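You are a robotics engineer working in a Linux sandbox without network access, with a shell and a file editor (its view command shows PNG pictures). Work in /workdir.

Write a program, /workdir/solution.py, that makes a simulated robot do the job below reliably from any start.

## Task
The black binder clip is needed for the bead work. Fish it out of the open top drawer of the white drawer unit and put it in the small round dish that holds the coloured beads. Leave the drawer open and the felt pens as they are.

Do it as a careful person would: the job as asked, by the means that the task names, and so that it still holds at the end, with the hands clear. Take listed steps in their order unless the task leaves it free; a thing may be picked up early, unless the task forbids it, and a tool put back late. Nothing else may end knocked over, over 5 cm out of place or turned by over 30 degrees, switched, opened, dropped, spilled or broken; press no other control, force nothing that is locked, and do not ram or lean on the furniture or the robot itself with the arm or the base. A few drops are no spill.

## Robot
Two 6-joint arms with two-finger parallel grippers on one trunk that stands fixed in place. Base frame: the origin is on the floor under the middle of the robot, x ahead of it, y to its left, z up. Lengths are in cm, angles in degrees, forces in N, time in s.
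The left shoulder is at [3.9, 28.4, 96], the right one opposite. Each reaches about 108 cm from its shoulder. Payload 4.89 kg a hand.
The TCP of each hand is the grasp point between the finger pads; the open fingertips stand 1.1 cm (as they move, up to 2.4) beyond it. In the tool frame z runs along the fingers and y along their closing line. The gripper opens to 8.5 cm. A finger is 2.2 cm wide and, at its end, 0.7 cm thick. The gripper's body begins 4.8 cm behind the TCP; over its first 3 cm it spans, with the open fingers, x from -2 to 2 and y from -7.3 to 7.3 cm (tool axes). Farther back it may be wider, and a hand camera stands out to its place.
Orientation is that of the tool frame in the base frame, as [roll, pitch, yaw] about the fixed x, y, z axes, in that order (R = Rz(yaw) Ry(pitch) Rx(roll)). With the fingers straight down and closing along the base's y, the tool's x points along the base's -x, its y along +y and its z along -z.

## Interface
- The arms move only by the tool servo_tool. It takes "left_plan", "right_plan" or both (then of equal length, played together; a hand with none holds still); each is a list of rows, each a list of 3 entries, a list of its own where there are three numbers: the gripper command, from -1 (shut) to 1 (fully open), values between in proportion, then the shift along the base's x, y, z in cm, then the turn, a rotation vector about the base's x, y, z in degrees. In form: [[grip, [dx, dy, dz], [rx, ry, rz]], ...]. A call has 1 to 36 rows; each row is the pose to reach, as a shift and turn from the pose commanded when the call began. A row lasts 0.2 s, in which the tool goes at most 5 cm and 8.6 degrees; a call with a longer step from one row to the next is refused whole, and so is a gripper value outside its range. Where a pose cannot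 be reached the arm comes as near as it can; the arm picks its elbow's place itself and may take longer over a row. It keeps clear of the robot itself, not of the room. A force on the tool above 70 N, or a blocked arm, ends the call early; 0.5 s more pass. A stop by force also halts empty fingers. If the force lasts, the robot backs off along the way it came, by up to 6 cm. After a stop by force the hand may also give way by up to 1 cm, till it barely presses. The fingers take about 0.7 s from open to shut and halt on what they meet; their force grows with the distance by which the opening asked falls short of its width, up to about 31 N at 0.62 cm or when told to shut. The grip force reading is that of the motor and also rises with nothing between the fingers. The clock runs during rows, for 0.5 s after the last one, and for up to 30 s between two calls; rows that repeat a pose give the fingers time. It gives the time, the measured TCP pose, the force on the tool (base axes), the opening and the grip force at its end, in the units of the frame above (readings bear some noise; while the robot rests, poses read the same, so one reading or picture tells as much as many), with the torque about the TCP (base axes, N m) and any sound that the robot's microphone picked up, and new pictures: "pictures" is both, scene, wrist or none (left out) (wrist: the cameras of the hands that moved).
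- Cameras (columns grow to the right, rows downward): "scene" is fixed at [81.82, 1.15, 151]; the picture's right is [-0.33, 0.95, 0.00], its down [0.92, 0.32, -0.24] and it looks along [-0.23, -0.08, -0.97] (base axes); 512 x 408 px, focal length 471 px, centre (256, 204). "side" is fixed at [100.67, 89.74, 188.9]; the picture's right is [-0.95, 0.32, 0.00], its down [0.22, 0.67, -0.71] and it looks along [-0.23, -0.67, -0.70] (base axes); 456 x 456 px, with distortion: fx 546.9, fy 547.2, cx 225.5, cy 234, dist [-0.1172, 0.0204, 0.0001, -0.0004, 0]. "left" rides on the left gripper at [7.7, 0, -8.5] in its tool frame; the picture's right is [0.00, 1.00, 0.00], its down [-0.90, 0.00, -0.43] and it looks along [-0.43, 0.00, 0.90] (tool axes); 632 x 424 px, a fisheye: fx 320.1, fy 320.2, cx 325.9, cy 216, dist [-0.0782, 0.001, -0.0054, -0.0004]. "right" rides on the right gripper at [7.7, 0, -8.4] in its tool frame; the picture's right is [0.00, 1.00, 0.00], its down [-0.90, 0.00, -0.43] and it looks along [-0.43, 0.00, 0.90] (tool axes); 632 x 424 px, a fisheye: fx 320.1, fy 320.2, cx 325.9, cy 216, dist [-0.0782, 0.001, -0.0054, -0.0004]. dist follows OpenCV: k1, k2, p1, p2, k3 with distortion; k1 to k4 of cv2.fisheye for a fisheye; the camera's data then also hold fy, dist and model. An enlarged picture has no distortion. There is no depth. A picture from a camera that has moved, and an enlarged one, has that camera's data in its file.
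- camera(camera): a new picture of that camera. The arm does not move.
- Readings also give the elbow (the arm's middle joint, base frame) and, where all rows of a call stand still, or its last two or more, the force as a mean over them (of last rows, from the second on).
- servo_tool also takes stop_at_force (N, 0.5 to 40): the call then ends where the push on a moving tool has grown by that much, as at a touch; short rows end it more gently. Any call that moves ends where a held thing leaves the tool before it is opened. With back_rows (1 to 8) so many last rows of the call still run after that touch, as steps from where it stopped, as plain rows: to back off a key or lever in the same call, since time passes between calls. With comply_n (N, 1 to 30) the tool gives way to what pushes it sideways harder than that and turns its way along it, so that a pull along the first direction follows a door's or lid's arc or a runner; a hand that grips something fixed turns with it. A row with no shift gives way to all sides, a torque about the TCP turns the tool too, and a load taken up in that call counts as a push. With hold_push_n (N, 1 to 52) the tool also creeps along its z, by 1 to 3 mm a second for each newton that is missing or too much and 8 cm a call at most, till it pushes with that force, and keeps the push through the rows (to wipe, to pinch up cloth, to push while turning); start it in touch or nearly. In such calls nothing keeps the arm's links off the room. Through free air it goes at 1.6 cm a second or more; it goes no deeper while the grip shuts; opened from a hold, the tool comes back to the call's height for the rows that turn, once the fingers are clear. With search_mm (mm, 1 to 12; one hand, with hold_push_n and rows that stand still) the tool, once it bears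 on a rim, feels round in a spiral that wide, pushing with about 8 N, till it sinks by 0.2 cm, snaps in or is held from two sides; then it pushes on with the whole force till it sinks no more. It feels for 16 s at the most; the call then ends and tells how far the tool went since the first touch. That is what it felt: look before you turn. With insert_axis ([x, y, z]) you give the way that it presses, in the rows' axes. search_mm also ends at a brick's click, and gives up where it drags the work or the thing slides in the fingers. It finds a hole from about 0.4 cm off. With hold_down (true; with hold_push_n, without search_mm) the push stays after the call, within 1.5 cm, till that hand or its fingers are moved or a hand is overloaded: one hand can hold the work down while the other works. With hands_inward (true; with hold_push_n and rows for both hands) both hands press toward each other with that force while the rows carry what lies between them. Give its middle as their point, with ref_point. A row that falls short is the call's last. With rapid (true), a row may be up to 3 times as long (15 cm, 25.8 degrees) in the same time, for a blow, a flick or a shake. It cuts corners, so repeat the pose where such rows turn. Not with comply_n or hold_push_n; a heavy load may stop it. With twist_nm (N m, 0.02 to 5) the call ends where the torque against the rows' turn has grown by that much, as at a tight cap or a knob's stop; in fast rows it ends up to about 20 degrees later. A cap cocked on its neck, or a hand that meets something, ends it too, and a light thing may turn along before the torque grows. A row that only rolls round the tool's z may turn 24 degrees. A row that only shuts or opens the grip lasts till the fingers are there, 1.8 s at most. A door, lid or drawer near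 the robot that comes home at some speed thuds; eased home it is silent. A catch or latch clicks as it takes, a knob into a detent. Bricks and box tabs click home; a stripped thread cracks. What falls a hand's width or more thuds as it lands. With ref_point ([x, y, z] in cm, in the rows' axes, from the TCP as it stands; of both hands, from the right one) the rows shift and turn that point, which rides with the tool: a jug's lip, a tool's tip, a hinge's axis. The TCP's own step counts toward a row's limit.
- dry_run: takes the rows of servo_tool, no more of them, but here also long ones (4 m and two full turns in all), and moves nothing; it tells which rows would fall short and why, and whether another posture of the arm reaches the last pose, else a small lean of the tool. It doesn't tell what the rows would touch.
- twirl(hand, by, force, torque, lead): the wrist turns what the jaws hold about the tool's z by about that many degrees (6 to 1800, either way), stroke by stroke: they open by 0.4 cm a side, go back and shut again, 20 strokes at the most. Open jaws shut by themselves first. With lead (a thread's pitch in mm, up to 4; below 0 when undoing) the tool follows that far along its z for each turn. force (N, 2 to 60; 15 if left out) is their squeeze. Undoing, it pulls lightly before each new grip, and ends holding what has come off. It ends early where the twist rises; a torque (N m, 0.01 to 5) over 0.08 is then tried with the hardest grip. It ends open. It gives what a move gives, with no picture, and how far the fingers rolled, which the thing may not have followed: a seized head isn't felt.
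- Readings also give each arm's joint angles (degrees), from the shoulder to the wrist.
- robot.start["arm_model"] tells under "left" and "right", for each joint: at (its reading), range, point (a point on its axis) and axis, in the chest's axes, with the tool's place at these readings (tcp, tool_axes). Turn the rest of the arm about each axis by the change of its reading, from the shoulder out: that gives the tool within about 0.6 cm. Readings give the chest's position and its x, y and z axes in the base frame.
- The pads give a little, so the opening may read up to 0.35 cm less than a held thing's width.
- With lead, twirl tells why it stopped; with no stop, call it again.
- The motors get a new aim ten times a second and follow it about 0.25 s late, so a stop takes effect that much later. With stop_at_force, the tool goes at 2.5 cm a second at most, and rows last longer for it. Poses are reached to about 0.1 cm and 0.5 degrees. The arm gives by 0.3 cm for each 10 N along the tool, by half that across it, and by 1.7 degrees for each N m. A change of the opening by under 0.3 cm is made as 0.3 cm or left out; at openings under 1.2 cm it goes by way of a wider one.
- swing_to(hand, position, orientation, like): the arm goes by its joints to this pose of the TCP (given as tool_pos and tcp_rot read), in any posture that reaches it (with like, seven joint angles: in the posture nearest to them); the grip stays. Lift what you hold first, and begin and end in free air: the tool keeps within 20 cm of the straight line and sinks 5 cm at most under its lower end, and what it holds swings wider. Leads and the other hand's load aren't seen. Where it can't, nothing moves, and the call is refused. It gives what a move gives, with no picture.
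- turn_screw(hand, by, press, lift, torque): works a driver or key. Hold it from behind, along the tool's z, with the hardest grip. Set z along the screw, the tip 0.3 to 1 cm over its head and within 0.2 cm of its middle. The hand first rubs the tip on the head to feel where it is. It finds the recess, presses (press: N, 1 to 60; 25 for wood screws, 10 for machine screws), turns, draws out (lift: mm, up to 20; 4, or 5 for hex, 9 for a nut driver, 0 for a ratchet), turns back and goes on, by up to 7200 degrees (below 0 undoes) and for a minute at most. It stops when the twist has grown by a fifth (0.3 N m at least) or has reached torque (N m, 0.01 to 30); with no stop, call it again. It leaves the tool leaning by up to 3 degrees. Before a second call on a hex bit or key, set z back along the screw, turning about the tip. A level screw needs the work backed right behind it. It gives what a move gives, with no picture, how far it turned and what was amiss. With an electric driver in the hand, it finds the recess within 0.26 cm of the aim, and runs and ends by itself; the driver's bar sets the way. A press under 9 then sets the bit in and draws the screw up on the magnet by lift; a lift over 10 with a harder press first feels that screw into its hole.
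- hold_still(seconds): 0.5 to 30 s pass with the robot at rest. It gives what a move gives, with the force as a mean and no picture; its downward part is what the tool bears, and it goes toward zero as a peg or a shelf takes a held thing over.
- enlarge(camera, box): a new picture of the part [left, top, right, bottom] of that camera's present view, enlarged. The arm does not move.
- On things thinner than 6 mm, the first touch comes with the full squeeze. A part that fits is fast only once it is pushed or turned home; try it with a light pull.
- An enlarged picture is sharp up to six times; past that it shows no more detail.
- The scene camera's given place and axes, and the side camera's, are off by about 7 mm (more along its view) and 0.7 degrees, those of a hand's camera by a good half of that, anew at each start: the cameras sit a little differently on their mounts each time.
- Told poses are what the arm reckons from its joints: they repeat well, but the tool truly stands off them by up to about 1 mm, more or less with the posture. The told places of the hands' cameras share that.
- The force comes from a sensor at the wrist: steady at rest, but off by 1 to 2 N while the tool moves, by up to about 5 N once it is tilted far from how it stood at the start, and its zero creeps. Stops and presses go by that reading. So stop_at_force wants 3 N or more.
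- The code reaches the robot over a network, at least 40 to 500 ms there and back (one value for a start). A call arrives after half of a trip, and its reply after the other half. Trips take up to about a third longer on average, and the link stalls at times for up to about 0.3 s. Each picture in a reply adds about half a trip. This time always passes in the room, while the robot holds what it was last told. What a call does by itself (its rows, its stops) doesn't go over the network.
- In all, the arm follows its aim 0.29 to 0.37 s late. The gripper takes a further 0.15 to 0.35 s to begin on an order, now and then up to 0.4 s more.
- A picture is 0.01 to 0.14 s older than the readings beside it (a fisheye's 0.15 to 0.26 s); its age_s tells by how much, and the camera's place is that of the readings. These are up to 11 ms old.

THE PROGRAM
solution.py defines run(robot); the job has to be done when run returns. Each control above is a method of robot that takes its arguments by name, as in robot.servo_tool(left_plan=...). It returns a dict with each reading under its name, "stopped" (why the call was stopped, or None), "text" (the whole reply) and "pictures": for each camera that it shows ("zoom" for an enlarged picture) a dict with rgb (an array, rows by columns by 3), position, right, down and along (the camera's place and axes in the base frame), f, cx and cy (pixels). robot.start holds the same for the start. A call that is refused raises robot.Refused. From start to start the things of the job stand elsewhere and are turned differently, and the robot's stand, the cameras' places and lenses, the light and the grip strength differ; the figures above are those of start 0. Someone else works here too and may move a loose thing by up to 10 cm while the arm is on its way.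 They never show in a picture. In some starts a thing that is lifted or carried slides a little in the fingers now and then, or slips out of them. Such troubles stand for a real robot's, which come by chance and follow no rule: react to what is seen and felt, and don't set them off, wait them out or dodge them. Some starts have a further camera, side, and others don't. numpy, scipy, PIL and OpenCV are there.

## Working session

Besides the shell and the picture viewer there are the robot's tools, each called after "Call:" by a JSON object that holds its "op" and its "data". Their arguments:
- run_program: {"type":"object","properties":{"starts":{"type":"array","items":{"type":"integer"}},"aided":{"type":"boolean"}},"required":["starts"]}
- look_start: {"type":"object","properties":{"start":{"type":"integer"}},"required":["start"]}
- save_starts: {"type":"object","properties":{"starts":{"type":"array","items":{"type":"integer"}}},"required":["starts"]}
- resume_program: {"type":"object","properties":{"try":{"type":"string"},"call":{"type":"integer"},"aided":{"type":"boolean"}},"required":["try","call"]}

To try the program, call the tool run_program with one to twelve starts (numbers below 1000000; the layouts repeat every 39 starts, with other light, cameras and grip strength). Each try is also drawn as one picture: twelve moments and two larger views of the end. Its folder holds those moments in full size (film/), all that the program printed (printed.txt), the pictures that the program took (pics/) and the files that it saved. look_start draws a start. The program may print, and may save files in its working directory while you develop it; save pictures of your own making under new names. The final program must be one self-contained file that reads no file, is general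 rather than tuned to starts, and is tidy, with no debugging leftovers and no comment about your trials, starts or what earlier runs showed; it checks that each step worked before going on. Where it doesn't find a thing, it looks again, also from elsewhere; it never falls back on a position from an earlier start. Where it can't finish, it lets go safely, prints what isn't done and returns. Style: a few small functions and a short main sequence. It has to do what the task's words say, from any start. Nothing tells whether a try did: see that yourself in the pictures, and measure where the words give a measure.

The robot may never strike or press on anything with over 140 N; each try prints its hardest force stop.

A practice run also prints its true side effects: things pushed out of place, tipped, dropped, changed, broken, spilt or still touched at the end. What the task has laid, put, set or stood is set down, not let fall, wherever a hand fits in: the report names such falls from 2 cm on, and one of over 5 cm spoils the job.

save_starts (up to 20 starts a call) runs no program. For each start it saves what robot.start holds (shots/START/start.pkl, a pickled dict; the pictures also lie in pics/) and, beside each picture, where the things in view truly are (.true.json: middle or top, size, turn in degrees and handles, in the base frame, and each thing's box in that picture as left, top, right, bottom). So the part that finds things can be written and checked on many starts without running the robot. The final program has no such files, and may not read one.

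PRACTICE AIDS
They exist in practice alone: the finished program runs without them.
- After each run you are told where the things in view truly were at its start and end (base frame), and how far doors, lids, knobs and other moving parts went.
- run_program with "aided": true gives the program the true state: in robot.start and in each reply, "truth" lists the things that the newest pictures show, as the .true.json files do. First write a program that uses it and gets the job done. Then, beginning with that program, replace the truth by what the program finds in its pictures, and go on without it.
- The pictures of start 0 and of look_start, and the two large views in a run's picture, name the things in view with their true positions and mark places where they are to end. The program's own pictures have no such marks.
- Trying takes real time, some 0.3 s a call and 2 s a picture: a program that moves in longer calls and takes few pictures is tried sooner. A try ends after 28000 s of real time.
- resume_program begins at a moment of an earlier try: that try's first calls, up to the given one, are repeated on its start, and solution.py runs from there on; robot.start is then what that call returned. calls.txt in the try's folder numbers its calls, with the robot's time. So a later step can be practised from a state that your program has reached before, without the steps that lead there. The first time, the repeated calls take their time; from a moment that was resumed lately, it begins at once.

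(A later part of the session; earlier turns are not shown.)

```bash
cd /workdir; cut -c1-170 runs/005_start0/dbg.txt; grep -v ' mv ' runs/005_start14/dbg.txt | cut -c1-150
```

```text
find_unit [81.7, 5.33, 0.0, 0.92] 1.4s
   mv t 7.3 [66.72, 4.11, 75.99] w 8.53 F [-0.2, -0.4, 0.4] 
refine_unit [80.25, 4.63, 0.0, -0.58] 0.5s
   mv t 12.6 [65.22, 3.79, 76.07] w 8.53 F [0.2, 0.5, 0.2] 
dark_spots [[65.6, -7.26, 49.0, 0.0], [83.75, 19.14, 49.0, 0.0], [85.25, -10.26, 49.0, 0.0]] 0.0s
fit_clip 0.7200000286102295 [66.2, -7.46, 49.0, 129.0] | true [66.46, -7.28, 49.9] 129.0 0 0.1s
find_pens [[-20.0, 0.0, 91.0], [-17.0, 0.0, 92.0], [-13.0, 0.0, 92.0], [-11.0, 1.0, 91.0], [3.0, 15.0, 52.0]] 0.1s
plan_grasp True [66.97, -6.64, 52.14] 399.0 [17.69, 19.47] 4.51 gap 1.33 0.4s
   mv t 15.7 [65.22, 3.79, 76.05] w 4.52 F [0.2, 0.7, 0.3] 
   mv t 18.4 [72.42, -0.67, 68.49] w 4.52 F [0.3, -0.1, 0.5] 
   mv t 20.4 [68.79, -4.65, 57.51] w 4.52 F [1.2, 0.1, 1.0] 
fit_clip 0.7900000214576721 [66.2, -7.41, 49.0, 129.0] | true [66.46, -7.28, 49.9] 129.0 0 0.1s
   mv t 22.1 [68.17, -5.29, 55.75] w 4.52 F [0.3, -0.8, 0.6] 
   mv t 24.8 [66.95, -6.63, 52.09] w 4.52 F [1.0, 0.2, 0.7] 
   mv t 26.9 [66.95, -6.63, 52.1] w 0.0 F [1.4, -0.1, 0.4] 
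   mv t 29.0 [66.95, -6.63, 52.1] w 4.52 F [1.0, -0.3, 1.0] 
   mv t 32.0 [72.48, -0.59, 68.51] w 4.52 F [0.6, -0.7, -0.2] 
   mv t 34.7 [65.18, 3.77, 76.04] w 4.52 F [0.4, 1.1, -0.4] 
dark_spots [[71.15, -5.46, 49.0, 0.0], [83.75, -10.11, 49.0, 0.0], [80.0, -5.31, 49.0, 0.0]] 0.0s
fit_clip 0.7300000190734863 [71.0, -4.86, 49.0, 126.0] | true [71.29, -4.63, 49.9] 127.0 0 0.1s
find_pens [[-19.0, 0.0, 91.0], [-17.0, 0.0, 91.0], [-13.0, 0.0, 91.0], [-10.0, 1.0, 90.0], [2.0, -11.0, -20.0], [2.0, 7.0, 15.0], [4.0, -15.0, -39.0], [4.0, 11.0, 32.0]] 
plan_grasp True [71.0, -4.86, 51.71] 396.0 [0.0, 0.0] 4.4 gap 1.69 0.7s
   mv t 37.5 [65.2, 3.77, 76.03] w 4.52 F [0.5, 1.4, 0.0] 
   mv t 39.4 [71.02, -4.9, 68.42] w 4.52 F [-0.9, 0.9, 0.8] 
   mv t 41.4 [71.01, -4.83, 57.72] w 4.52 F [-0.1, 0.4, 0.6] 
fit_clip 0.8799999952316284 [71.0, -4.81, 49.0, 128.0] | true [71.29, -4.63, 49.9] 127.0 0 0.1s
   mv t 43.0 [71.02, -4.79, 55.74] w 4.52 F [0.2, 0.5, 1.2] 
   mv t 45.8 [70.99, -4.78, 51.71] w 4.52 F [-0.5, 0.1, 0.9] 
   mv t 47.7 [71.0, -4.78, 51.72] w 3.19 F [-0.3, 0.0, 0.9] 
   mv t 50.4 [70.99, -4.7, 68.49] w 3.19 F [-0.7, 0.3, -0.7] 
bead_spots [[92.05, -9.45, 60.0, 0.0]] 0.0s
   mv t 52.8 [89.9, -10.28, 70.36] w 3.19 F [-1.0, 0.1, 0.2] 
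bead_spots [[90.25, -9.85, 60.0, 0.0]] 0.0s
fit_rim 0.5099999904632568 [90.9, -9.45, 60.0, 0.0] 0.0s
plan_release [91.64, -9.11, 64.59] 20.99 [0.3, 0.33] 0.3s
   mv t 54.5 [91.65, -9.07, 68.55] w 3.19 F [0.2, 1.0, 0.4] 
   mv t 55.6 [91.68, -9.07, 68.07] w 3.19 F [-0.1, 0.8, 0.6] 
fit_rim 0.5699999928474426 [90.7, -9.6, 60.0, 0.0] 0.0s
   mv t 57.3 [91.51, -9.33, 67.12] w 3.19 F [-0.6, 0.4, 1.6] 
   mv t 59.9 [91.45, -9.24, 64.56] w 3.19 F [0.1, 0.4, 0.8] 
   mv t 61.6 [91.44, -9.22, 64.61] w 3.89 F [0.0, 0.0, 0.1] 
   mv t 63.5 [91.49, -9.18, 67.57] w 3.89 F [-0.4, 0.0, 0.4] 
   mv t 64.7 [91.48, -9.19, 68.47] w 3.89 F [-0.6, 0.4, 0.2] 
   mv t 66.0 [88.53, -10.39, 70.46] w 3.89 F [0.1, -0.1, 0.0] 
bead_spots [[89.65, -10.05, 60.0, 0.0]] 0.0s
fit_rim 0.6700000166893005 [90.65, -9.55, 60.0, 0.0] 0.0s
find_unit [81.23, 4.84, 0.0, -0.81] 1.6s
refine_unit [80.28, 5.09, 0.0, -0.06] 0.6s
dark_spots [[64.58, -10.05, 49.0, 0.0], [84.38, 20.25, 49.0, 0.0], [66.23, 6.9, 49.0, 0.0]] 0.0s
fit_clip 0.6899999976158142 [64.98, -9.45, 49.0, 74.0] | true [65.27, -9.59, 49.9] 76.0 0 0.1s
find_pens [[-19.0, 0.0, 90.0], [-17.0, 0.0, 91.0], [-14.0, 0.0, 90.0], [-11.0, 0.0, 91.0]] 0.2s
plan_grasp False [63.57, -8.44, 51.59] 89.0 [0.31, 18.0] 6.81 gap 1.41 2.3s
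plan_shift [0.0, 6.0, 0.0] 0.1s
fit_clip 0.6800000071525574 [64.98, -9.5, 49.0, 75.0] | true [65.27, -9.59, 49.9] 76.0 0 0.1s
dark_spots [[63.38, -4.65, 49.0, 0.0], [82.88, 16.5, 49.0, 0.0], [83.03, -8.55, 49.0, 0.0]] 0.0s
fit_clip 0.7099999785423279 [63.53, -3.75, 49.0, 89.0] | true [63.82, -3.93, 49.9] 89.0 0 0.1s
find_pens [[-20.0, 0.0, 90.0], [-17.0, 0.0, 91.0], [-14.0, 0.0, 91.0], [-11.0, 0.0, 90.0], [3.0, -14.0, -27.0]] 0.2s
plan_grasp True [63.53, -3.75, 51.71] 359.0 [0.0, 0.0] 4.4 gap 1.85 0.9s
fit_clip 0.8600000143051147 [63.58, -3.85, 49.0, 89.0] | true [63.82, -3.93, 49.9] 89.0 0 0.1s
bead_spots [[87.28, -0.14, 60.0, 0.0]] 0.0s
bead_spots [[86.28, 0.06, 60.0, 0.0]] 0.0s
fit_rim 0.47999998927116394 [86.83, -0.34, 60.0, 0.0] 0.0s
plan_release [87.52, 0.03, 64.5] 27.27 [-0.13, 0.04] 0.4s
fit_rim 0.5199999809265137 [86.88, -0.34, 60.0, 0.0] 0.0s
bead_spots [[85.48, -0.34, 60.0, 0.0]] 0.0s
fit_rim 0.7099999785423279 [86.83, -0.34, 60.0, 0.0] 0.0s
```

View /workdir/runs/005_start0/film.png

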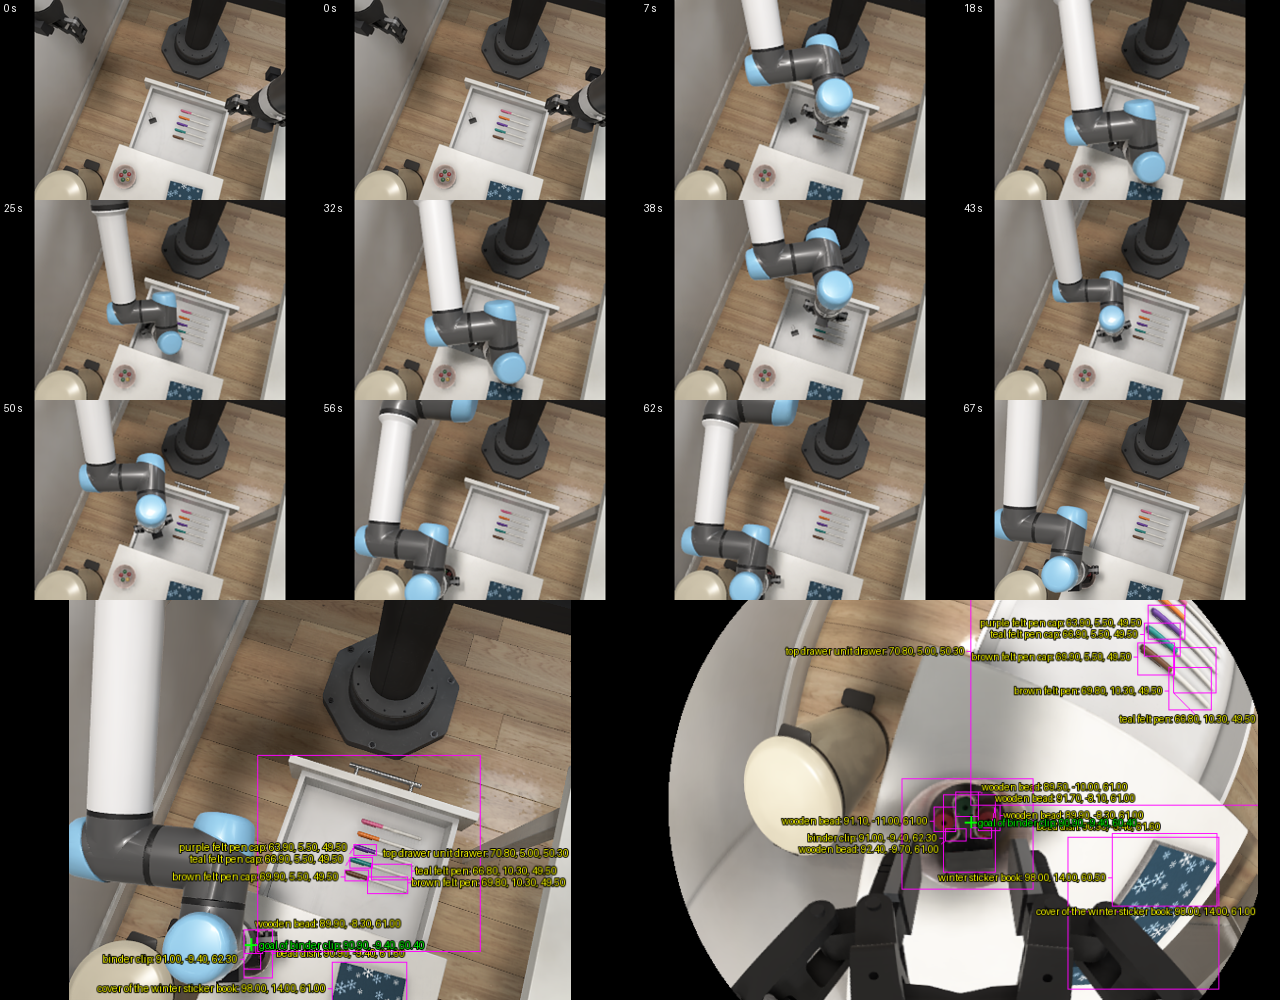

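```bash
cd /workdir && cat -n sol.py
```

```text
     1	"""Take the binder clip out of the open drawer and lay it in the bead dish.
     2	
     3	Lengths are in cm, angles in degrees. A `spot` is [x, y, z, yaw]: where a thing stands.
     4	Things are found by fitting their edges to plan views made from the pictures.
     5	"""
     6	from collections import namedtuple
     7	from itertools import product
     8	
     9	import cv2
    10	import numpy as np
    11	from scipy.spatial.transform import Rotation
    12	
    13	# Drawer unit, from the floor under the middle of its top's front edge; x points into it.
    14	FLOOR, TOP = 49.0, 60.0
    15	DRAWER_AREA, TOP_AREA = (-26.9, 6, -16.6, 16.6), (0, 56, -21, 21)
    16	UNIT_BOXES = [(-28, 20, -17.8, -16.6, 48, 54.9), (-28, 20, 16.6, 17.8, 48, 54.9),
    17	              (-28, -26.9, -17.8, 17.8, 48, 54.9), (-30, -28.1, -21, 21, 44, 57.5),
    18	              (0, 56, -21, 21, 57.7, TOP)]
    19	PEN_BOX = (-2.6, 11.8, -0.6, 0.6, -1, 1.0)
    20	DISH_BOX = (-4.2, 4.2, -4.2, 4.2, 0, 3.1)
    21	RIM_RADIUS, RIM_HEIGHT, BEAD_HEIGHT = 4.12, 3.1, 1.6
    22	CLIP_WIDTH, CLIP_MIDDLE = 3.2, 0.85
    23	CAMERA = np.array([7.7, 0, -8.6])  # in the tool frame
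    24	TRAVEL_Z = 68.5
    25	MARGIN = 0.55
    26	ROUNDS = 12
    27	
    28	
    29	class Setback(Exception):
    30	    """A step did not work; the job goes on from a fresh look."""
    31	
    32	
    33	# ---------------------------------------------------------------- geometry
    34	
    35	def turn(vector):
    36	    return cv2.Rodrigues(np.radians(np.array(vector, float)))[0]
    37	
    38	
    39	def to_base(points, spot):
    40	    return np.asarray(points, float) @ turn([0, 0, spot[3]]).T + spot[:3]
    41	
    42	
    43	def to_local(points, spot):
    44	    return (np.asarray(points, float) - spot[:3]) @ turn([0, 0, spot[3]])
    45	
    46	
    47	def bearing(vector):
    48	    return np.degrees(np.arctan2(vector[1], vector[0]))
    49	
    50	
    51	def towards(angle):
    52	    return np.array([np.cos(np.radians(angle)), np.sin(np.radians(angle))])
    53	
    54	
    55	def wrap(angle):
    56	    return (angle + 180) % 360 - 180
    57	
    58	
    59	def trace(corners, gap):
    60	    """Points along a chain of corners, about `gap` apart."""
    61	    corners = np.array(corners, float)
    62	    return np.vstack([np.linspace(a, b, int(np.linalg.norm(b - a) / gap) + 2)[:-1]
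    63	                      for a, b in zip(corners, corners[1:])] + [corners[-1:]])
    64	
    65	
    66	def distance(points, boxes):
    67	    """Distance of each point from the nearest (spot, box); negative inside."""
    68	    nearest = np.full(np.shape(points)[:-1], 99.0)
    69	    for spot, box in boxes:
    70	        local = to_local(points, spot)
    71	        out = np.maximum(box[::2] - local, local - box[1::2])
    72	        gap = np.linalg.norm(np.maximum(out, 0), axis=-1) + np.minimum(out.max(-1), 0)
    73	        nearest = np.minimum(nearest, gap)
    74	    return nearest
    75	
    76	
    77	class Pose(namedtuple("Pose", "pos heading lean")):
    78	    """Tool pose: fingers down, turned by `heading`, the wrist tipped along the vector `lean`."""
    79	
    80	    @property
    81	    def axes(self):
    82	        tip = turn([-self.lean[1], self.lean[0], 0])
    83	        return tip @ turn([0, 0, self.heading]) @ np.diag([-1.0, 1, -1])
    84	
    85	    def moved(self, shift):
    86	        return self._replace(pos=self.pos + shift)
    87	
    88	    def back(self, length):
    89	        return self.moved(-length * self.axes[:, 2])
    90	
    91	    def clear(self):
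    92	        """This pose drawn back along the fingers to the travelling height."""
    93	        return self.back(max(0, self.pos[2] - TRAVEL_Z) * 0 + min(0, self.pos[2] - TRAVEL_Z) / self.axes[2, 2])
    94	
    95	
    96	# ---------------------------------------------------------------- shapes
    97	
    98	def fingertip(opening):
    99	    """How far the fingertips stand beyond the TCP."""
   100	    return np.sqrt(5.75 ** 2 - (opening / 2 - 0.57) ** 2) - 3.3
   101	
   102	
   103	def hand_shape(opening):
   104	    """Balls (x, y, z, radius) in the tool frame that cover fingers, body and camera."""
   105	    h, t = opening / 2, fingertip(opening)
   106	    outer = trace([(1.1, h, t), (1.1, h + 0.8, t), (1.1, h + 0.9, t - 1.5), (1.4, h + 3.1, t - 4.8),
   107	                   (1.4, 6.9, -7), (1.4, 6.7, -9.5)], 0.7)
   108	    inner = trace([(1.1, h, t - 1.5), (2, h + 1.3, t - 4), (2, h, t - 4.5), (2, 2, -7)], 1.0)
   109	    fingers = np.vstack([np.vstack([outer, inner]) * [x, y, 1] for x in (1, -1) for y in (1, -1)])
   110	    body = [(0, 0, z, 4.2) for z in (-10.3, -13, -16, -19, -22)] + [(5, 0, -12.5, 2.5)]
   111	    camera = [(8.2 + x, y, -9.6 + x / 2, 1.9) for x in (-1.2, 1.2) for y in (-1.2, 1.2)]
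   112	    return np.vstack([np.c_[fingers, np.zeros(len(fingers))], body, camera])
   113	
   114	
   115	def clip_shape():
   116	    """Points on the clip, from the floor under its body; the handles point along y."""
   117	    half = [trace([(1.6, 1.2, 0.85), (1.6, -1, 1.7), (1.6, -1, 0), (1.6, 1.2, 0.85)], 0.25),
   118	            trace([(1.6, -1, 1.7), (0, -1, 1.7), (0, -1, 0), (1.6, -1, 0)], 0.25),
   119	            trace([(1.6, 1.2, 0.85), (0.6, 1.5, 0.85), (0.68, 3.9, 0.85), (0.3, 4.3, 0.85),
   120	                   (0, 4.3, 0.85)], 0.25)]
   121	    return np.vstack(half + [part * [-1, 1, 1] for part in half])
   122	
   123	
   124	def edge_marks(lines, gap):
   125	    """Marks (x, y, z, direction) along level lines given as (z, start, end)."""
   126	    return np.array([(*point, z, bearing(np.subtract(b, a)))
   127	                     for z, a, b in lines for point in trace([a, b], gap)])
   128	
   129	
   130	def mirrored(marks, axis):
   131	    flip = [-1, 1, 1, -1] if axis == "x" else [1, -1, 1, -1]
   132	    return np.vstack([marks, marks * flip])
   133	
   134	
   135	def finger_marks():
   136	    """Edges of the open finger pads as the hand camera sees them, in the tool frame."""
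   137	    face, tip = 4.265, 1.1
   138	    lines = [(tip, (-0.5, face), (0.5, face))] + 2 * [(tip, (0.87, face + 0.15), (0.87, face + 0.6))]
   139	    rails = [(z, (x, face)) for z in (0.3, -1.1, -2.4) for x in (1.1, -1.1)] + [(0.3, (1.1, face + 0.75))]
   140	    for z, point in rails:
   141	        along = 0.15 * towards(bearing(point - CAMERA[:2]))
   142	        lines.append((z, point - along, point + along))
   143	    return mirrored(edge_marks(lines, 0.25), "y")
   144	
   145	
   146	CLIP = clip_shape()
   147	UNIT_MARKS = mirrored(edge_marks([
   148	    (TOP, (0, 1), (0, 20)), (TOP, (1, 21), (25, 21)),
   149	    (57.4, (-30, 1), (-30, 20)), (57.4, (-28.1, 1), (-28.1, 20)),
   150	    (54.8, (-27, 17.8), (-2, 17.8)), (54.8, (-26, 16.6), (-2, 16.6))], 2.0), "y")
   151	CLIP_MARKS = mirrored(edge_marks([
   152	    (1.7, (0.1, -1), (1.4, -1)), (1.5, (1.6, -0.8), (1.6, 0.4)), (1.5, (1.6, -0.7), (1.6, 0.3)),
   153	    (0.9, (0.1, 1.2), (1.4, 1.2)), (0.9, (0.54, 1.8), (0.62, 3.7)), (0.9, (0.05, 4.22), (0.2, 4.2))],
   154	    0.25), "x")
   155	PEN_MARKS = mirrored(edge_marks([(0.5, (3, 0.47), (11, 0.47))], 0.5), "y")
   156	RIM_MARKS = np.array([(*RIM_RADIUS * towards(a), RIM_HEIGHT, a + 90) for a in range(0, 360, 5)])
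   157	
   158	
   159	# ---------------------------------------------------------------- seeing
   160	
   161	def project(view, points):
   162	    """Pixels (column, row) at which base-frame points show in a picture."""
   163	    rel = np.asarray(points, float) - view["position"]
   164	    x, y, z = (rel @ view[axis] for axis in ("right", "down", "along"))
   165	    radius = np.hypot(x, y) + 1e-9
   166	    if view.get("model") == "fisheye":
   167	        angle = np.arctan2(radius, z)
   168	        bent = angle * np.polyval([*view["dist"][::-1], 1], angle ** 2)
   169	    else:
   170	        bent = radius / np.maximum(z, 1e-3)
   171	        if "dist" in view:
   172	            bent = bent * np.polyval([*view["dist"][1::-1], 1], np.minimum(bent, 1) ** 2)
   173	    return np.stack([view["cx"] + view["f"] * x / radius * bent,
   174	                     view["cy"] + view.get("fy", view["f"]) * y / radius * bent], -1)
   175	
   176	
   177	def plan_view(view, middle, half, step):
   178	    """The picture laid on the level plane through `middle`, and the point of each cell."""
   179	    ticks = np.arange(-round(half / step), round(half / step) + 1) * step
   180	    points = np.stack(np.meshgrid(ticks, ticks, [0], indexing="ij"), -1)[:, :, 0] + middle[:3]
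   181	    pixels = project(view, points).astype(np.float32)
   182	    rgb = view["rgb"].astype(np.float32)
   183	    spacing = np.linalg.norm(np.diff(pixels[len(ticks) // 2], axis=0), axis=1)[len(ticks) // 2]
   184	    if spacing > 1.5:
   185	        rgb = cv2.GaussianBlur(rgb, (0, 0), min(0.4 * spacing, 5))
   186	    return cv2.remap(rgb, pixels, None, cv2.INTER_LINEAR, borderValue=(np.nan,) * 3), points
   187	
   188	
   189	def edge_field(image, faint):
   190	    """Edge direction of each cell as a complex number of double angle; size 1 on a clear edge."""
   191	    gx, gy = np.gradient(cv2.GaussianBlur(np.log(image + 20), (0, 0), 0.9), axis=(0, 1))
   192	    xx, yy, xy = (cv2.GaussianBlur(m.mean(2), (0, 0), 0.6) for m in (gx * gx, gy * gy, gx * gy))
   193	    return np.nan_to_num(-(xx - yy + 2j * xy) * np.nan_to_num(1 / (xx + yy + faint ** 2))).astype(np.complex64)
   194	
   195	
   196	def fit(view, marks, near, reach, step, turns=(0,), faint=0.03):
   197	    """(score, spot) where the marks lie best on edges, within `reach` and `turns` of spot `near`."""
   198	    half = reach + np.hypot(marks[:, 0], marks[:, 1]).max() + 2 * step
   199	    fields = {z: edge_field(plan_view(view, near[:3] + [0, 0, z], half, step)[0], faint)
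   200	              for z in set(marks[:, 2])}
   201	    n, middle, found = int(reach / step), round(half / step), []
   202	    for yaw in near[3] + np.asarray(turns):
   203	        cells = np.round(marks[:, :3] @ turn([0, 0, yaw]).T / step).astype(int) + middle - n
   204	        phases = np.exp(-2j * np.radians(marks[:, 3] + yaw)).astype(np.complex64)
   205	        score = sum((fields[z][i:i + 2 * n + 1, j:j + 2 * n + 1] * phase).real
   206	                    for (i, j, _), z, phase in zip(cells, marks[:, 2], phases)) / len(marks)
   207	        i, j = np.unravel_index(score.argmax(), score.shape)
   208	        found.append((score[i, j], np.array([near[0] + (i - n) * step, near[1] + (j - n) * step, near[2], yaw])))
   209	    return best(found)
   210	
   211	
   212	def best(found):
   213	    return max(found, key=lambda item: item[0], default=(0, None))
   214	
   215	
   216	def within(points, unit, area, inset=0.0):
   217	    local = to_local(points, unit)[..., :2]
   218	    return ((local > np.add(area[::2], inset)) & (local < np.subtract(area[1::2], inset))).all(-1)
   219	
   220	
   221	def area_view(view, unit, area, z, step):
   222	    """Plan view of an area of the unit, with its points and the cells that belong to it."""
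   223	    middle = to_base([np.mean(area[:2]), np.mean(area[2:]), z], unit)
   224	    image, points = plan_view(view, middle, np.hypot(area[1] - area[0], area[3] - area[2]) / 2, step)
   225	    return np.nan_to_num(image), points, within(points, unit, area) & np.isfinite(image[..., 0])
   226	
   227	
   228	def darkness(grey, span):
   229	    """How much darker each cell is than its surroundings, for spots up to `span` cells wide."""
   230	    return cv2.morphologyEx(np.log(grey + 10), cv2.MORPH_BLACKHAT, np.ones((span, span), np.uint8))
   231	
   232	
   233	def peaks(values, points, least, apart, count):
   234	    """The points of the highest separate hills of `values`."""
   235	    values, found = values.copy(), []
   236	    while len(found) < count and values.max() > least:
   237	        found.append(points[np.unravel_index(values.argmax(), values.shape)])
   238	        values[np.linalg.norm(points - found[-1], axis=-1) < apart] = 0
   239	    return found
   240	
   241	
   242	def dark_spots(view, unit, area, level):
   243	    """Places in an area that are dark and wide enough to be the clip's body."""
   244	    image, points, inside = area_view(view, unit, area, level + 1.3, 0.15)
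   245	    disc = cv2.getStructuringElement(cv2.MORPH_ELLIPSE, (11, 11))
   246	    dark = cv2.morphologyEx(darkness(image.max(2), 35) * inside, cv2.MORPH_OPEN, disc)
   247	    return [np.array([*p[:2], level, 0]) for p in peaks(cv2.blur(dark, (9, 9)), points, 0.25, 3, 3)]
   248	
   249	
   250	def bead_spots(view, unit):
   251	    """Places on the unit's top where red and green lie close together."""
   252	    image, points, inside = area_view(view, unit, TOP_AREA, TOP + BEAD_HEIGHT, 0.2)
   253	    red, green, blue = np.moveaxis(np.log(image + 10), 2, 0)
   254	    reds, greens = (cv2.GaussianBlur(np.float32(mask & inside), (0, 0), 7) for mask in (
   255	        red - np.maximum(green, blue) > 0.45, (green - red > 0.2) & (green - blue > 0.05)))
   256	    return [np.array([*p[:2], TOP, 0]) for p in peaks(np.sqrt(reds * greens), points, 0.02, 6, 2)]
   257	
   258	
   259	def find_pens(view, unit, clip):
   260	    """Spots of the pens' caps, each turned towards its barrel."""
   261	    image, points, inside = area_view(view, unit, DRAWER_AREA, FLOOR + 0.5, 0.1)
   262	    caps = (darkness(image.min(2), 25) > 0.45) & inside & (np.linalg.norm(points - clip[:3], axis=-1) > 2.3)
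   263	    count, labels = cv2.connectedComponents(np.uint8(caps))
   264	    pens = []
   265	    for label in range(1, count):
   266	        cells = points[labels == label][:, :2]
   267	        if 200 < len(cells) < 900:
   268	            spread, axes = np.linalg.eigh(np.cov(cells.T))
   269	            if spread[1] > 5 * spread[0]:
   270	                cap = np.array([*cells.mean(0), FLOOR, bearing(axes[:, 1])])
   271	                turns = np.r_[-6:7:2, 174:187:2]
   272	                pens.append(fit(view, PEN_MARKS, cap, 0.2, 0.1, turns, 0.02)[1])
   273	    return pens
   274	
   275	
   276	def find_unit(robot):
   277	    """Rough spot of the drawer unit, from the fixed cameras."""
   278	    for camera in [name for name in ("scene", "side") if name in robot.start["pictures"]] * 2:
   279	        view = robot.camera(camera=camera)["pictures"][camera]
   280	        middle = view["position"] + view["along"] * (FLOOR - view["position"][2]) / view["along"][2]
   281	        near = np.array([*middle[:2], 0, bearing(middle)])
   282	        score, unit = fit(view, UNIT_MARKS, near, 50, 0.5, np.arange(-90, 91, 2), 0.05)
   283	        if score > 0.3:
   284	            return unit
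   285	    raise Setback("the drawer unit was not found")
   286	
   287	
   288	# ---------------------------------------------------------------- arm
   289	
   290	class Arm:
   291	    """One arm with its hand and its camera."""
< truncated lines 293-403 >
...       return self.view
   403	
   404	    def zoom(self, spot, half):
   405	        """An enlarged picture of the surroundings of a spot; `look` comes first."""
   406	        around = [(*half * towards(a), z) for a in range(0, 360, 45) for z in (0, 3)]
   407	        pixels = project(self.view, spot[:3] + around)
   408	        size = np.array(self.view["rgb"].shape[1::-1]) - 1
   409	        low, high = np.clip(pixels.min(0), 0, size - 40), np.clip(pixels.max(0), 40, size)
   410	        reply = self.robot.enlarge(camera=self.side, box=[int(v) for v in (*low, *high)])
   411	        return self.corrected(reply["pictures"]["zoom"])
   412	
   413	    def look_at(self, point, heading):
   414	        """Bring a point into the part of the picture that the fingers leave free."""
   415	        for lean, sight in product((0, 10, 20, 30, 40), ([-6, 0, 19], [-10, 0, 19])):
   416	            pose = Pose(np.zeros(3), heading, -lean * towards(self.outward(point)))
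   417	            pose = pose.moved(point - pose.axes @ (CAMERA + sight)).clear()
   418	            if self.reaches(pose):
   419	                self.travel(pose)
   420	                return self.look()
   421	        raise Setback("no viewpoint is within reach")
   422	
   423	
   424	# ---------------------------------------------------------------- finding
   425	
   426	def survey(arm, unit, x=-15, y=-1, lean=0):
   427	    """Look into the drawer from above."""
   428	    arm.travel(Pose(to_base([x, y, 76], unit), unit[3], -lean * towards(unit[3])))
   429	    return arm.look()
   430	
   431	
   432	def refine_unit(view, unit):
   433	    score, found = fit(view, UNIT_MARKS, unit, 5, 0.25, np.arange(-3, 3.1, 1))
   434	    score, found = fit(view, UNIT_MARKS, found, 0.5, 0.1, np.arange(-1, 1.1, 0.25), 0.02)
   435	    if score < 0.35:
   436	        raise Setback("the drawer was not made out from close by")
   437	    return found
   438	
   439	
   440	def fit_clip(view, near, reach, spread):
   441	    _, clip = fit(view, CLIP_MARKS, near, reach, 0.1, np.arange(-spread, spread, 5), 0.05)
   442	    return fit(view, CLIP_MARKS, clip, 0.25, 0.05, np.arange(-5, 5.1, 1))
   443	
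   444	
   445	def spot_clip(arm, unit, area, level):
   446	    """The clip's spot if the present view shows it in the area."""
   447	    for near in dark_spots(arm.view, unit, area, level):
   448	        score, clip = fit_clip(arm.zoom(near, 6), near, 1.2, 180)
   449	        if score > 0.5:
   450	            return clip
   451	    return None
   452	
   453	
   454	def top_views(arm, unit):
   455	    """Look over the unit's top, part by part."""
   456	    for x, y in ((8, -9), (8, 9), (25, -9), (22, 9)):
   457	        point = to_base([x, y, TOP], unit)
   458	        yield arm.look_at(point, arm.outward(point))
   459	
   460	
   461	def find_clip(arm, unit):
   462	    """The clip's spot and the boxes that the hand must keep off there."""
   463	    boxes = [(unit, box) for box in UNIT_BOXES]
   464	    for stand in ((-15, -1, 0), (-11, -7, 0), (-13, 6, 15), (-18, -9, 15)):
   465	        view = survey(arm, unit, *stand)
   466	        clip = spot_clip(arm, unit, DRAWER_AREA, FLOOR)
   467	        if clip is not None:
   468	            return clip, boxes + [(pen, PEN_BOX) for pen in find_pens(view, unit, clip)]
   469	    for _ in top_views(arm, unit):
   470	        clip = spot_clip(arm, unit, TOP_AREA, TOP)
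   471	        if clip is not None:
   472	            return clip, boxes[:-1] + [(find_dish(arm, unit), DISH_BOX)]
   473	    raise Setback("the clip was not found")
   474	
   475	
   476	def fit_rim(view, near, reach):
   477	    _, dish = fit(view, RIM_MARKS, near, reach, 0.1, faint=0.02)
   478	    return fit(view, RIM_MARKS, dish, 0.2, 0.05, faint=0.012)
   479	
   480	
   481	def spot_dish(arm, unit):
   482	    """The dish's spot if the present view shows its beads and its rim."""
   483	    for near in bead_spots(arm.view, unit):
   484	        score, dish = fit_rim(arm.zoom(near, 6.5), near, 2.5)
   485	        if score > 0.35:
   486	            return dish
   487	    return None
   488	
   489	
   490	def find_dish(arm, unit, hints=()):
   491	    """Look for the dish closely: at the hints, where the scene camera shows beads, then all over."""
   492	    def views():
   493	        for near in hints:
   494	            yield arm.look_at(near[:3], arm.pose.heading)
   495	        for near in bead_spots(arm.robot.camera(camera="scene")["pictures"]["scene"], unit):
   496	            yield arm.look_at(near[:3], arm.outward(near))
   497	        yield from top_views(arm, unit)
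   498	
   499	    for _ in views():
   500	        dish = spot_dish(arm, unit)
   501	        if dish is not None:
   502	            return dish
   503	    raise Setback("the dish was not found")
   504	
   505	
   506	# ---------------------------------------------------------------- planning
   507	
   508	Grasp = namedtuple("Grasp", "cost pose opening square")
   509	LOOK_BACK = 6
   510	
   511	
   512	def hand_gap(pose, opening, boxes, backs=(0, 1, 2, 3.5, 5, 7, 10, 14)):
   513	    """Least distance between the hand and the boxes while it comes in along its fingers."""
   514	    balls = hand_shape(opening)
   515	    points = (balls[:, :3] - np.outer(backs, [0, 0, 1])[:, None]) @ pose.axes.T + pose.pos
   516	    return (distance(points, boxes) - balls[:, 3]).min()
   517	
   518	
   519	def grasp_at(clip, skew, flip, pitch, roll, slide):
   520	    """The grasp that closes `skew` degrees off the width of the clip's body, or None."""
   521	    heading = clip[3] + 90 + skew + flip
   522	    pose = Pose(to_base([0, 0, CLIP_MIDDLE], clip), heading, pitch * towards(heading) + roll * towards(heading + 90))
   523	    axes = pose.axes
   524	    x, y, z = ((to_base(CLIP, clip) - pose.pos) @ axes - [slide, 0, 0]).T
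   525	    swept = y[np.abs(x) < 1.5]
   526	    opening = np.ptp(swept) + 1.2
   527	    half = opening / 2 + 0.7
   528	    depth = (CLIP_MIDDLE - 0.35 + slide * axes[2, 0] + swept.mean() * 0
   529	             - 1.1 * abs(axes[2, 0]) - half * abs(axes[2, 1])) / -axes[2, 2]
   530	    bitten = y[(np.abs(x) < 0.95) & (z < depth)]
   531	    if len(bitten) < 2 or np.ptp(bitten) < 2:
   532	        return None
   533	    shift = [slide, (swept.min() + swept.max()) / 2, depth - fingertip(np.ptp(bitten))]
   534	    cost = (pitch / 25) ** 2 + (roll / 6) ** 2 + abs(slide) + np.ptp(swept) - np.ptp(bitten)
   535	    return Grasp(cost + 2 * abs(np.sin(np.radians(2 * skew))), pose.moved(axes @ shift), opening, skew == 0)
   536	
   537	
   538	def plan_grasp(arm, clip, boxes):
   539	    """A square grasp of the clip's body if one fits, else the best skew one for shifting it."""
   540	    pitches = (0, -10, 10, -18, 18, -26, 26, -34, 34)
   541	    for skews, rolls in (((0,), (0, -4, 4, -8, 8)), (np.r_[-75:0:15, 15:91:15], (0, -6, 6))):
   542	        found = []
   543	        for option in product(skews, (0, 180), pitches, rolls, (0, -0.4, 0.4)):
   544	            grasp = grasp_at(clip, *option)
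   545	            gap = hand_gap(grasp.pose, grasp.opening, boxes, (0,)) if grasp else 0
   546	            if gap > MARGIN:
   547	                gap = hand_gap(grasp.pose, grasp.opening, boxes)
   548	                eye = grasp.pose.back(LOOK_BACK).pos + grasp.pose.axes @ CAMERA
   549	                sight = distance(np.linspace(clip[:3] + [0, 0, 1.7], eye, 25)[4:], boxes).min()
   550	                if gap > MARGIN and sight > 0.8:
   551	                    swing = abs(arm.unwound(grasp.pose).heading - arm.outward(clip)) / 300
   552	                    found.append(grasp._replace(cost=grasp.cost + 3 * max(0, 1.4 - gap) + swing))
   553	        for grasp in sorted(found, key=lambda g: g.cost):
   554	            if arm.reaches(grasp.pose, boxes) and arm.reaches(grasp.pose.clear()):
   555	                return grasp
   556	    raise Setback("the hand does not fit round the clip")
   557	
   558	
   559	def plan_shift(arm, unit, clip, grasp, boxes):
   560	    """The level shift that takes the grasped clip to the roomiest place on its surface."""
   561	    area = DRAWER_AREA if clip[2] < TOP else TOP_AREA
   562	    shifts = [np.array([x, y, 0.0]) for x, y in product(np.arange(-18, 19, 1.5), repeat=2)]
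   563	
   564	    def room(shift):
   565	        column = clip[:3] + shift + np.outer([0.5, 5, 9.5], [0, 0, 1])
   566	        return (distance(column, boxes) - [0, 1.5, 2.5]).min() - 0.08 * np.linalg.norm(shift)
   567	
   568	    for shift in sorted((s for s in shifts if within(clip[:3] + s, unit, area, 5)), key=room, reverse=True):
   569	        pose = grasp.pose.moved(shift)
   570	        way = [grasp.pose.back(2.5).moved(shift * part) for part in (0.1, 0.2, 0.4, 0.6, 0.8)]
   571	        if (distance(to_base(CLIP, clip) + shift, boxes).min() > 1
   572	                and hand_gap(pose, grasp.opening, boxes) > 1
   573	                and all(hand_gap(p, grasp.opening, boxes, (0,)) > 0.4 for p in way)
   574	                and arm.reaches(pose, boxes) and arm.reaches(pose.clear())):
   575	            return shift
   576	    raise Setback("there is no room to shift the clip")
   577	
   578	
   579	def dish_surface(radius):
   580	    """Height over the unit's top of what lies at that distance from the dish's middle."""
   581	    wall = np.clip(0.4 + (radius - 2.55) * 2.16, BEAD_HEIGHT, RIM_HEIGHT + 0.1)
   582	    return np.where(radius < RIM_RADIUS + 0.6, wall, 1.2)
   583	
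   584	
   585	RELEASE_OPENING = CLIP_WIDTH + 0.7
   586	
   587	
   588	def plan_release(arm, dish, grasp, clip):
   589	    """The pose that brings the held clip lowest onto the beads, with the fingers inside the rim."""
   590	    def held(points):
   591	        return (to_base(points, clip) - grasp.pose.pos) @ grasp.pose.axes
   592	
   593	    balls = np.vstack([hand_shape(RELEASE_OPENING), np.c_[held(CLIP), np.zeros(len(CLIP))]])
   594	    outward, found = arm.outward(dish), []
   595	    for heading, extra in product(outward + np.arange(-160, 150, 10), range(0, 50, 5)):
   596	        lean = (turn([0, 0, heading - grasp.pose.heading])[:2, :2] @ grasp.pose.lean - extra * towards(outward))
   597	        pose, options = Pose(dish[:3], heading, lean), []
   598	        for along in np.arange(0.2, 1.7, 0.2):
   599	            middle = pose.axes @ held([0, along, CLIP_MIDDLE])
   600	            points = balls[:, :3] @ pose.axes.T - middle
   601	            height = (dish_surface(np.hypot(*points[:, :2].T)) - points[:, 2] + balls[:, 3]).max() + 0.1
   602	            options.append((-height, pose.moved([0, 0, height] - middle)))
   603	        depth, pose = best(options)
   604	        found.append((extra / 20 - depth + abs(heading - arm.pose.heading) / 600, pose))
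   605	    for _, pose in sorted(found, key=lambda item: item[0]):
   606	        if np.linalg.norm(pose.lean) < 50 and arm.reaches(pose) and arm.reaches(pose.back(4)):
   607	            return pose
   608	    raise Setback("the dish is out of reach")
   609	
   610	
   611	# ---------------------------------------------------------------- doing
   612	
   613	def take(arm, clip, grasp):
   614	    """Close on the clip; gives its spot and the grasp as corrected by a last look."""
   615	    arm.open(grasp.opening)
   616	    arm.travel(grasp.pose)
   617	    arm.go(grasp.pose.back(LOOK_BACK), 2.5)
   618	    arm.look()
   619	    score, seen = fit_clip(arm.zoom(clip, 5.5), clip, 1.5, 25)
   620	    if score < 0.4 or np.linalg.norm(seen[:2] - clip[:2]) > 0.9 or abs(seen[3] - clip[3]) > 9:
   621	        raise Setback("the clip is no longer where it was seen")
   622	    grasp = grasp._replace(pose=grasp.pose.moved(seen[:3] - clip[:3]))
   623	    arm.go(grasp.pose.back(4), 1.5)
   624	    arm.move(grasp.pose, 0.5, stop_at_force=5)
   625	    if np.linalg.norm(arm.pose.pos - grasp.pose.pos) > 1.3:
   626	        raise Setback("the fingers met something on the way down")
   627	    arm.open(0)
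   628	    if not arm.holding():
   629	        arm.open(grasp.opening)
   630	        raise Setback("the fingers closed on nothing")
   631	    return seen, grasp._replace(pose=arm.pose)
   632	
   633	
   634	def set_down(arm, pose, opening):
   635	    """Lower the held clip gently to a pose and let go of it there."""
   636	    arm.move(pose, 0.4, stop_at_force=4)
   637	    arm.open(opening)
   638	    arm.go(arm.pose.back(3), 0.7)
   639	
   640	
   641	def fetch(arm, unit):
   642	    """Pick up the clip; where it lies too tight for a square grasp, only shift it into the open."""
   643	    clip, boxes = find_clip(arm, unit)
   644	    grasp = plan_grasp(arm, clip, boxes)
   645	    shift = None if grasp.square else plan_shift(arm, unit, clip, grasp, boxes)
   646	    clip, grasp = take(arm, clip, grasp)
   647	    if grasp.square:
   648	        arm.withdraw()
   649	    else:
   650	        arm.go(grasp.pose.back(2.5), 0.8)
   651	        arm.go(grasp.pose.back(2.5).moved(shift), 1.5)
   652	        set_down(arm, grasp.pose.moved(shift + [0, 0, 0.1]), grasp.opening)
   653	    return clip, grasp
   654	
   655	
   656	def deliver(arm, unit, clip, grasp):
   657	    """Lay the held clip on the beads; gives the dish's spot."""
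   658	    dish = find_dish(arm, unit)
   659	    pose = plan_release(arm, dish, grasp, clip)
   660	    arm.travel(pose)
   661	    arm.go(pose.back(3.5), 1.5)
   662	    arm.look()
   663	    score, seen = fit_rim(arm.zoom(dish, 5.5), dish, 1.2)
   664	    if score < 0.2 or np.linalg.norm(seen[:2] - dish[:2]) > 0.9:
   665	        raise Setback("the dish is no longer where it was seen")
   666	    pose = pose.moved(seen[:3] - dish[:3])
   667	    arm.go(pose.back(2.5), 1)
   668	    set_down(arm, pose, RELEASE_OPENING)
   669	    return seen
   670	
   671	
   672	def clip_is_in_dish(arm, unit, hints):
   673	    dish = find_dish(arm, unit, hints)
   674	    image, points = plan_view(arm.zoom(dish, 7), dish[:3] + [0, 0, BEAD_HEIGHT + 1], 6, 0.1)
   675	    return True
   676	
   677	
   678	def prepare(robot, arm):
   679	    """Find the unit, move the idle arm aside and set the hand camera right."""
   680	    unit = find_unit(robot)
   681	    Arm(robot, "left").go(Pose(to_base([-32, 42, 98], unit), 0, np.zeros(2)))
   682	    survey(arm, unit)
   683	    arm.calibrate()
   684	    return refine_unit(arm.look(), unit)
   685	
   686	
   687	def run(robot):
   688	    arm = Arm(robot, "right")
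   689	    unit = prepare(robot, arm)
   690	    for _ in range(ROUNDS):
   691	        try:
   692	            if not arm.holding():
   693	                clip, grasp = fetch(arm, unit)
   694	            if arm.holding():
   695	                dish = deliver(arm, unit, clip, grasp)
   696	                if clip_is_in_dish(arm, unit, [dish]):
   697	                    return
   698	        except Setback as why:
   699	            print(f"Trying again: {why}.")
```

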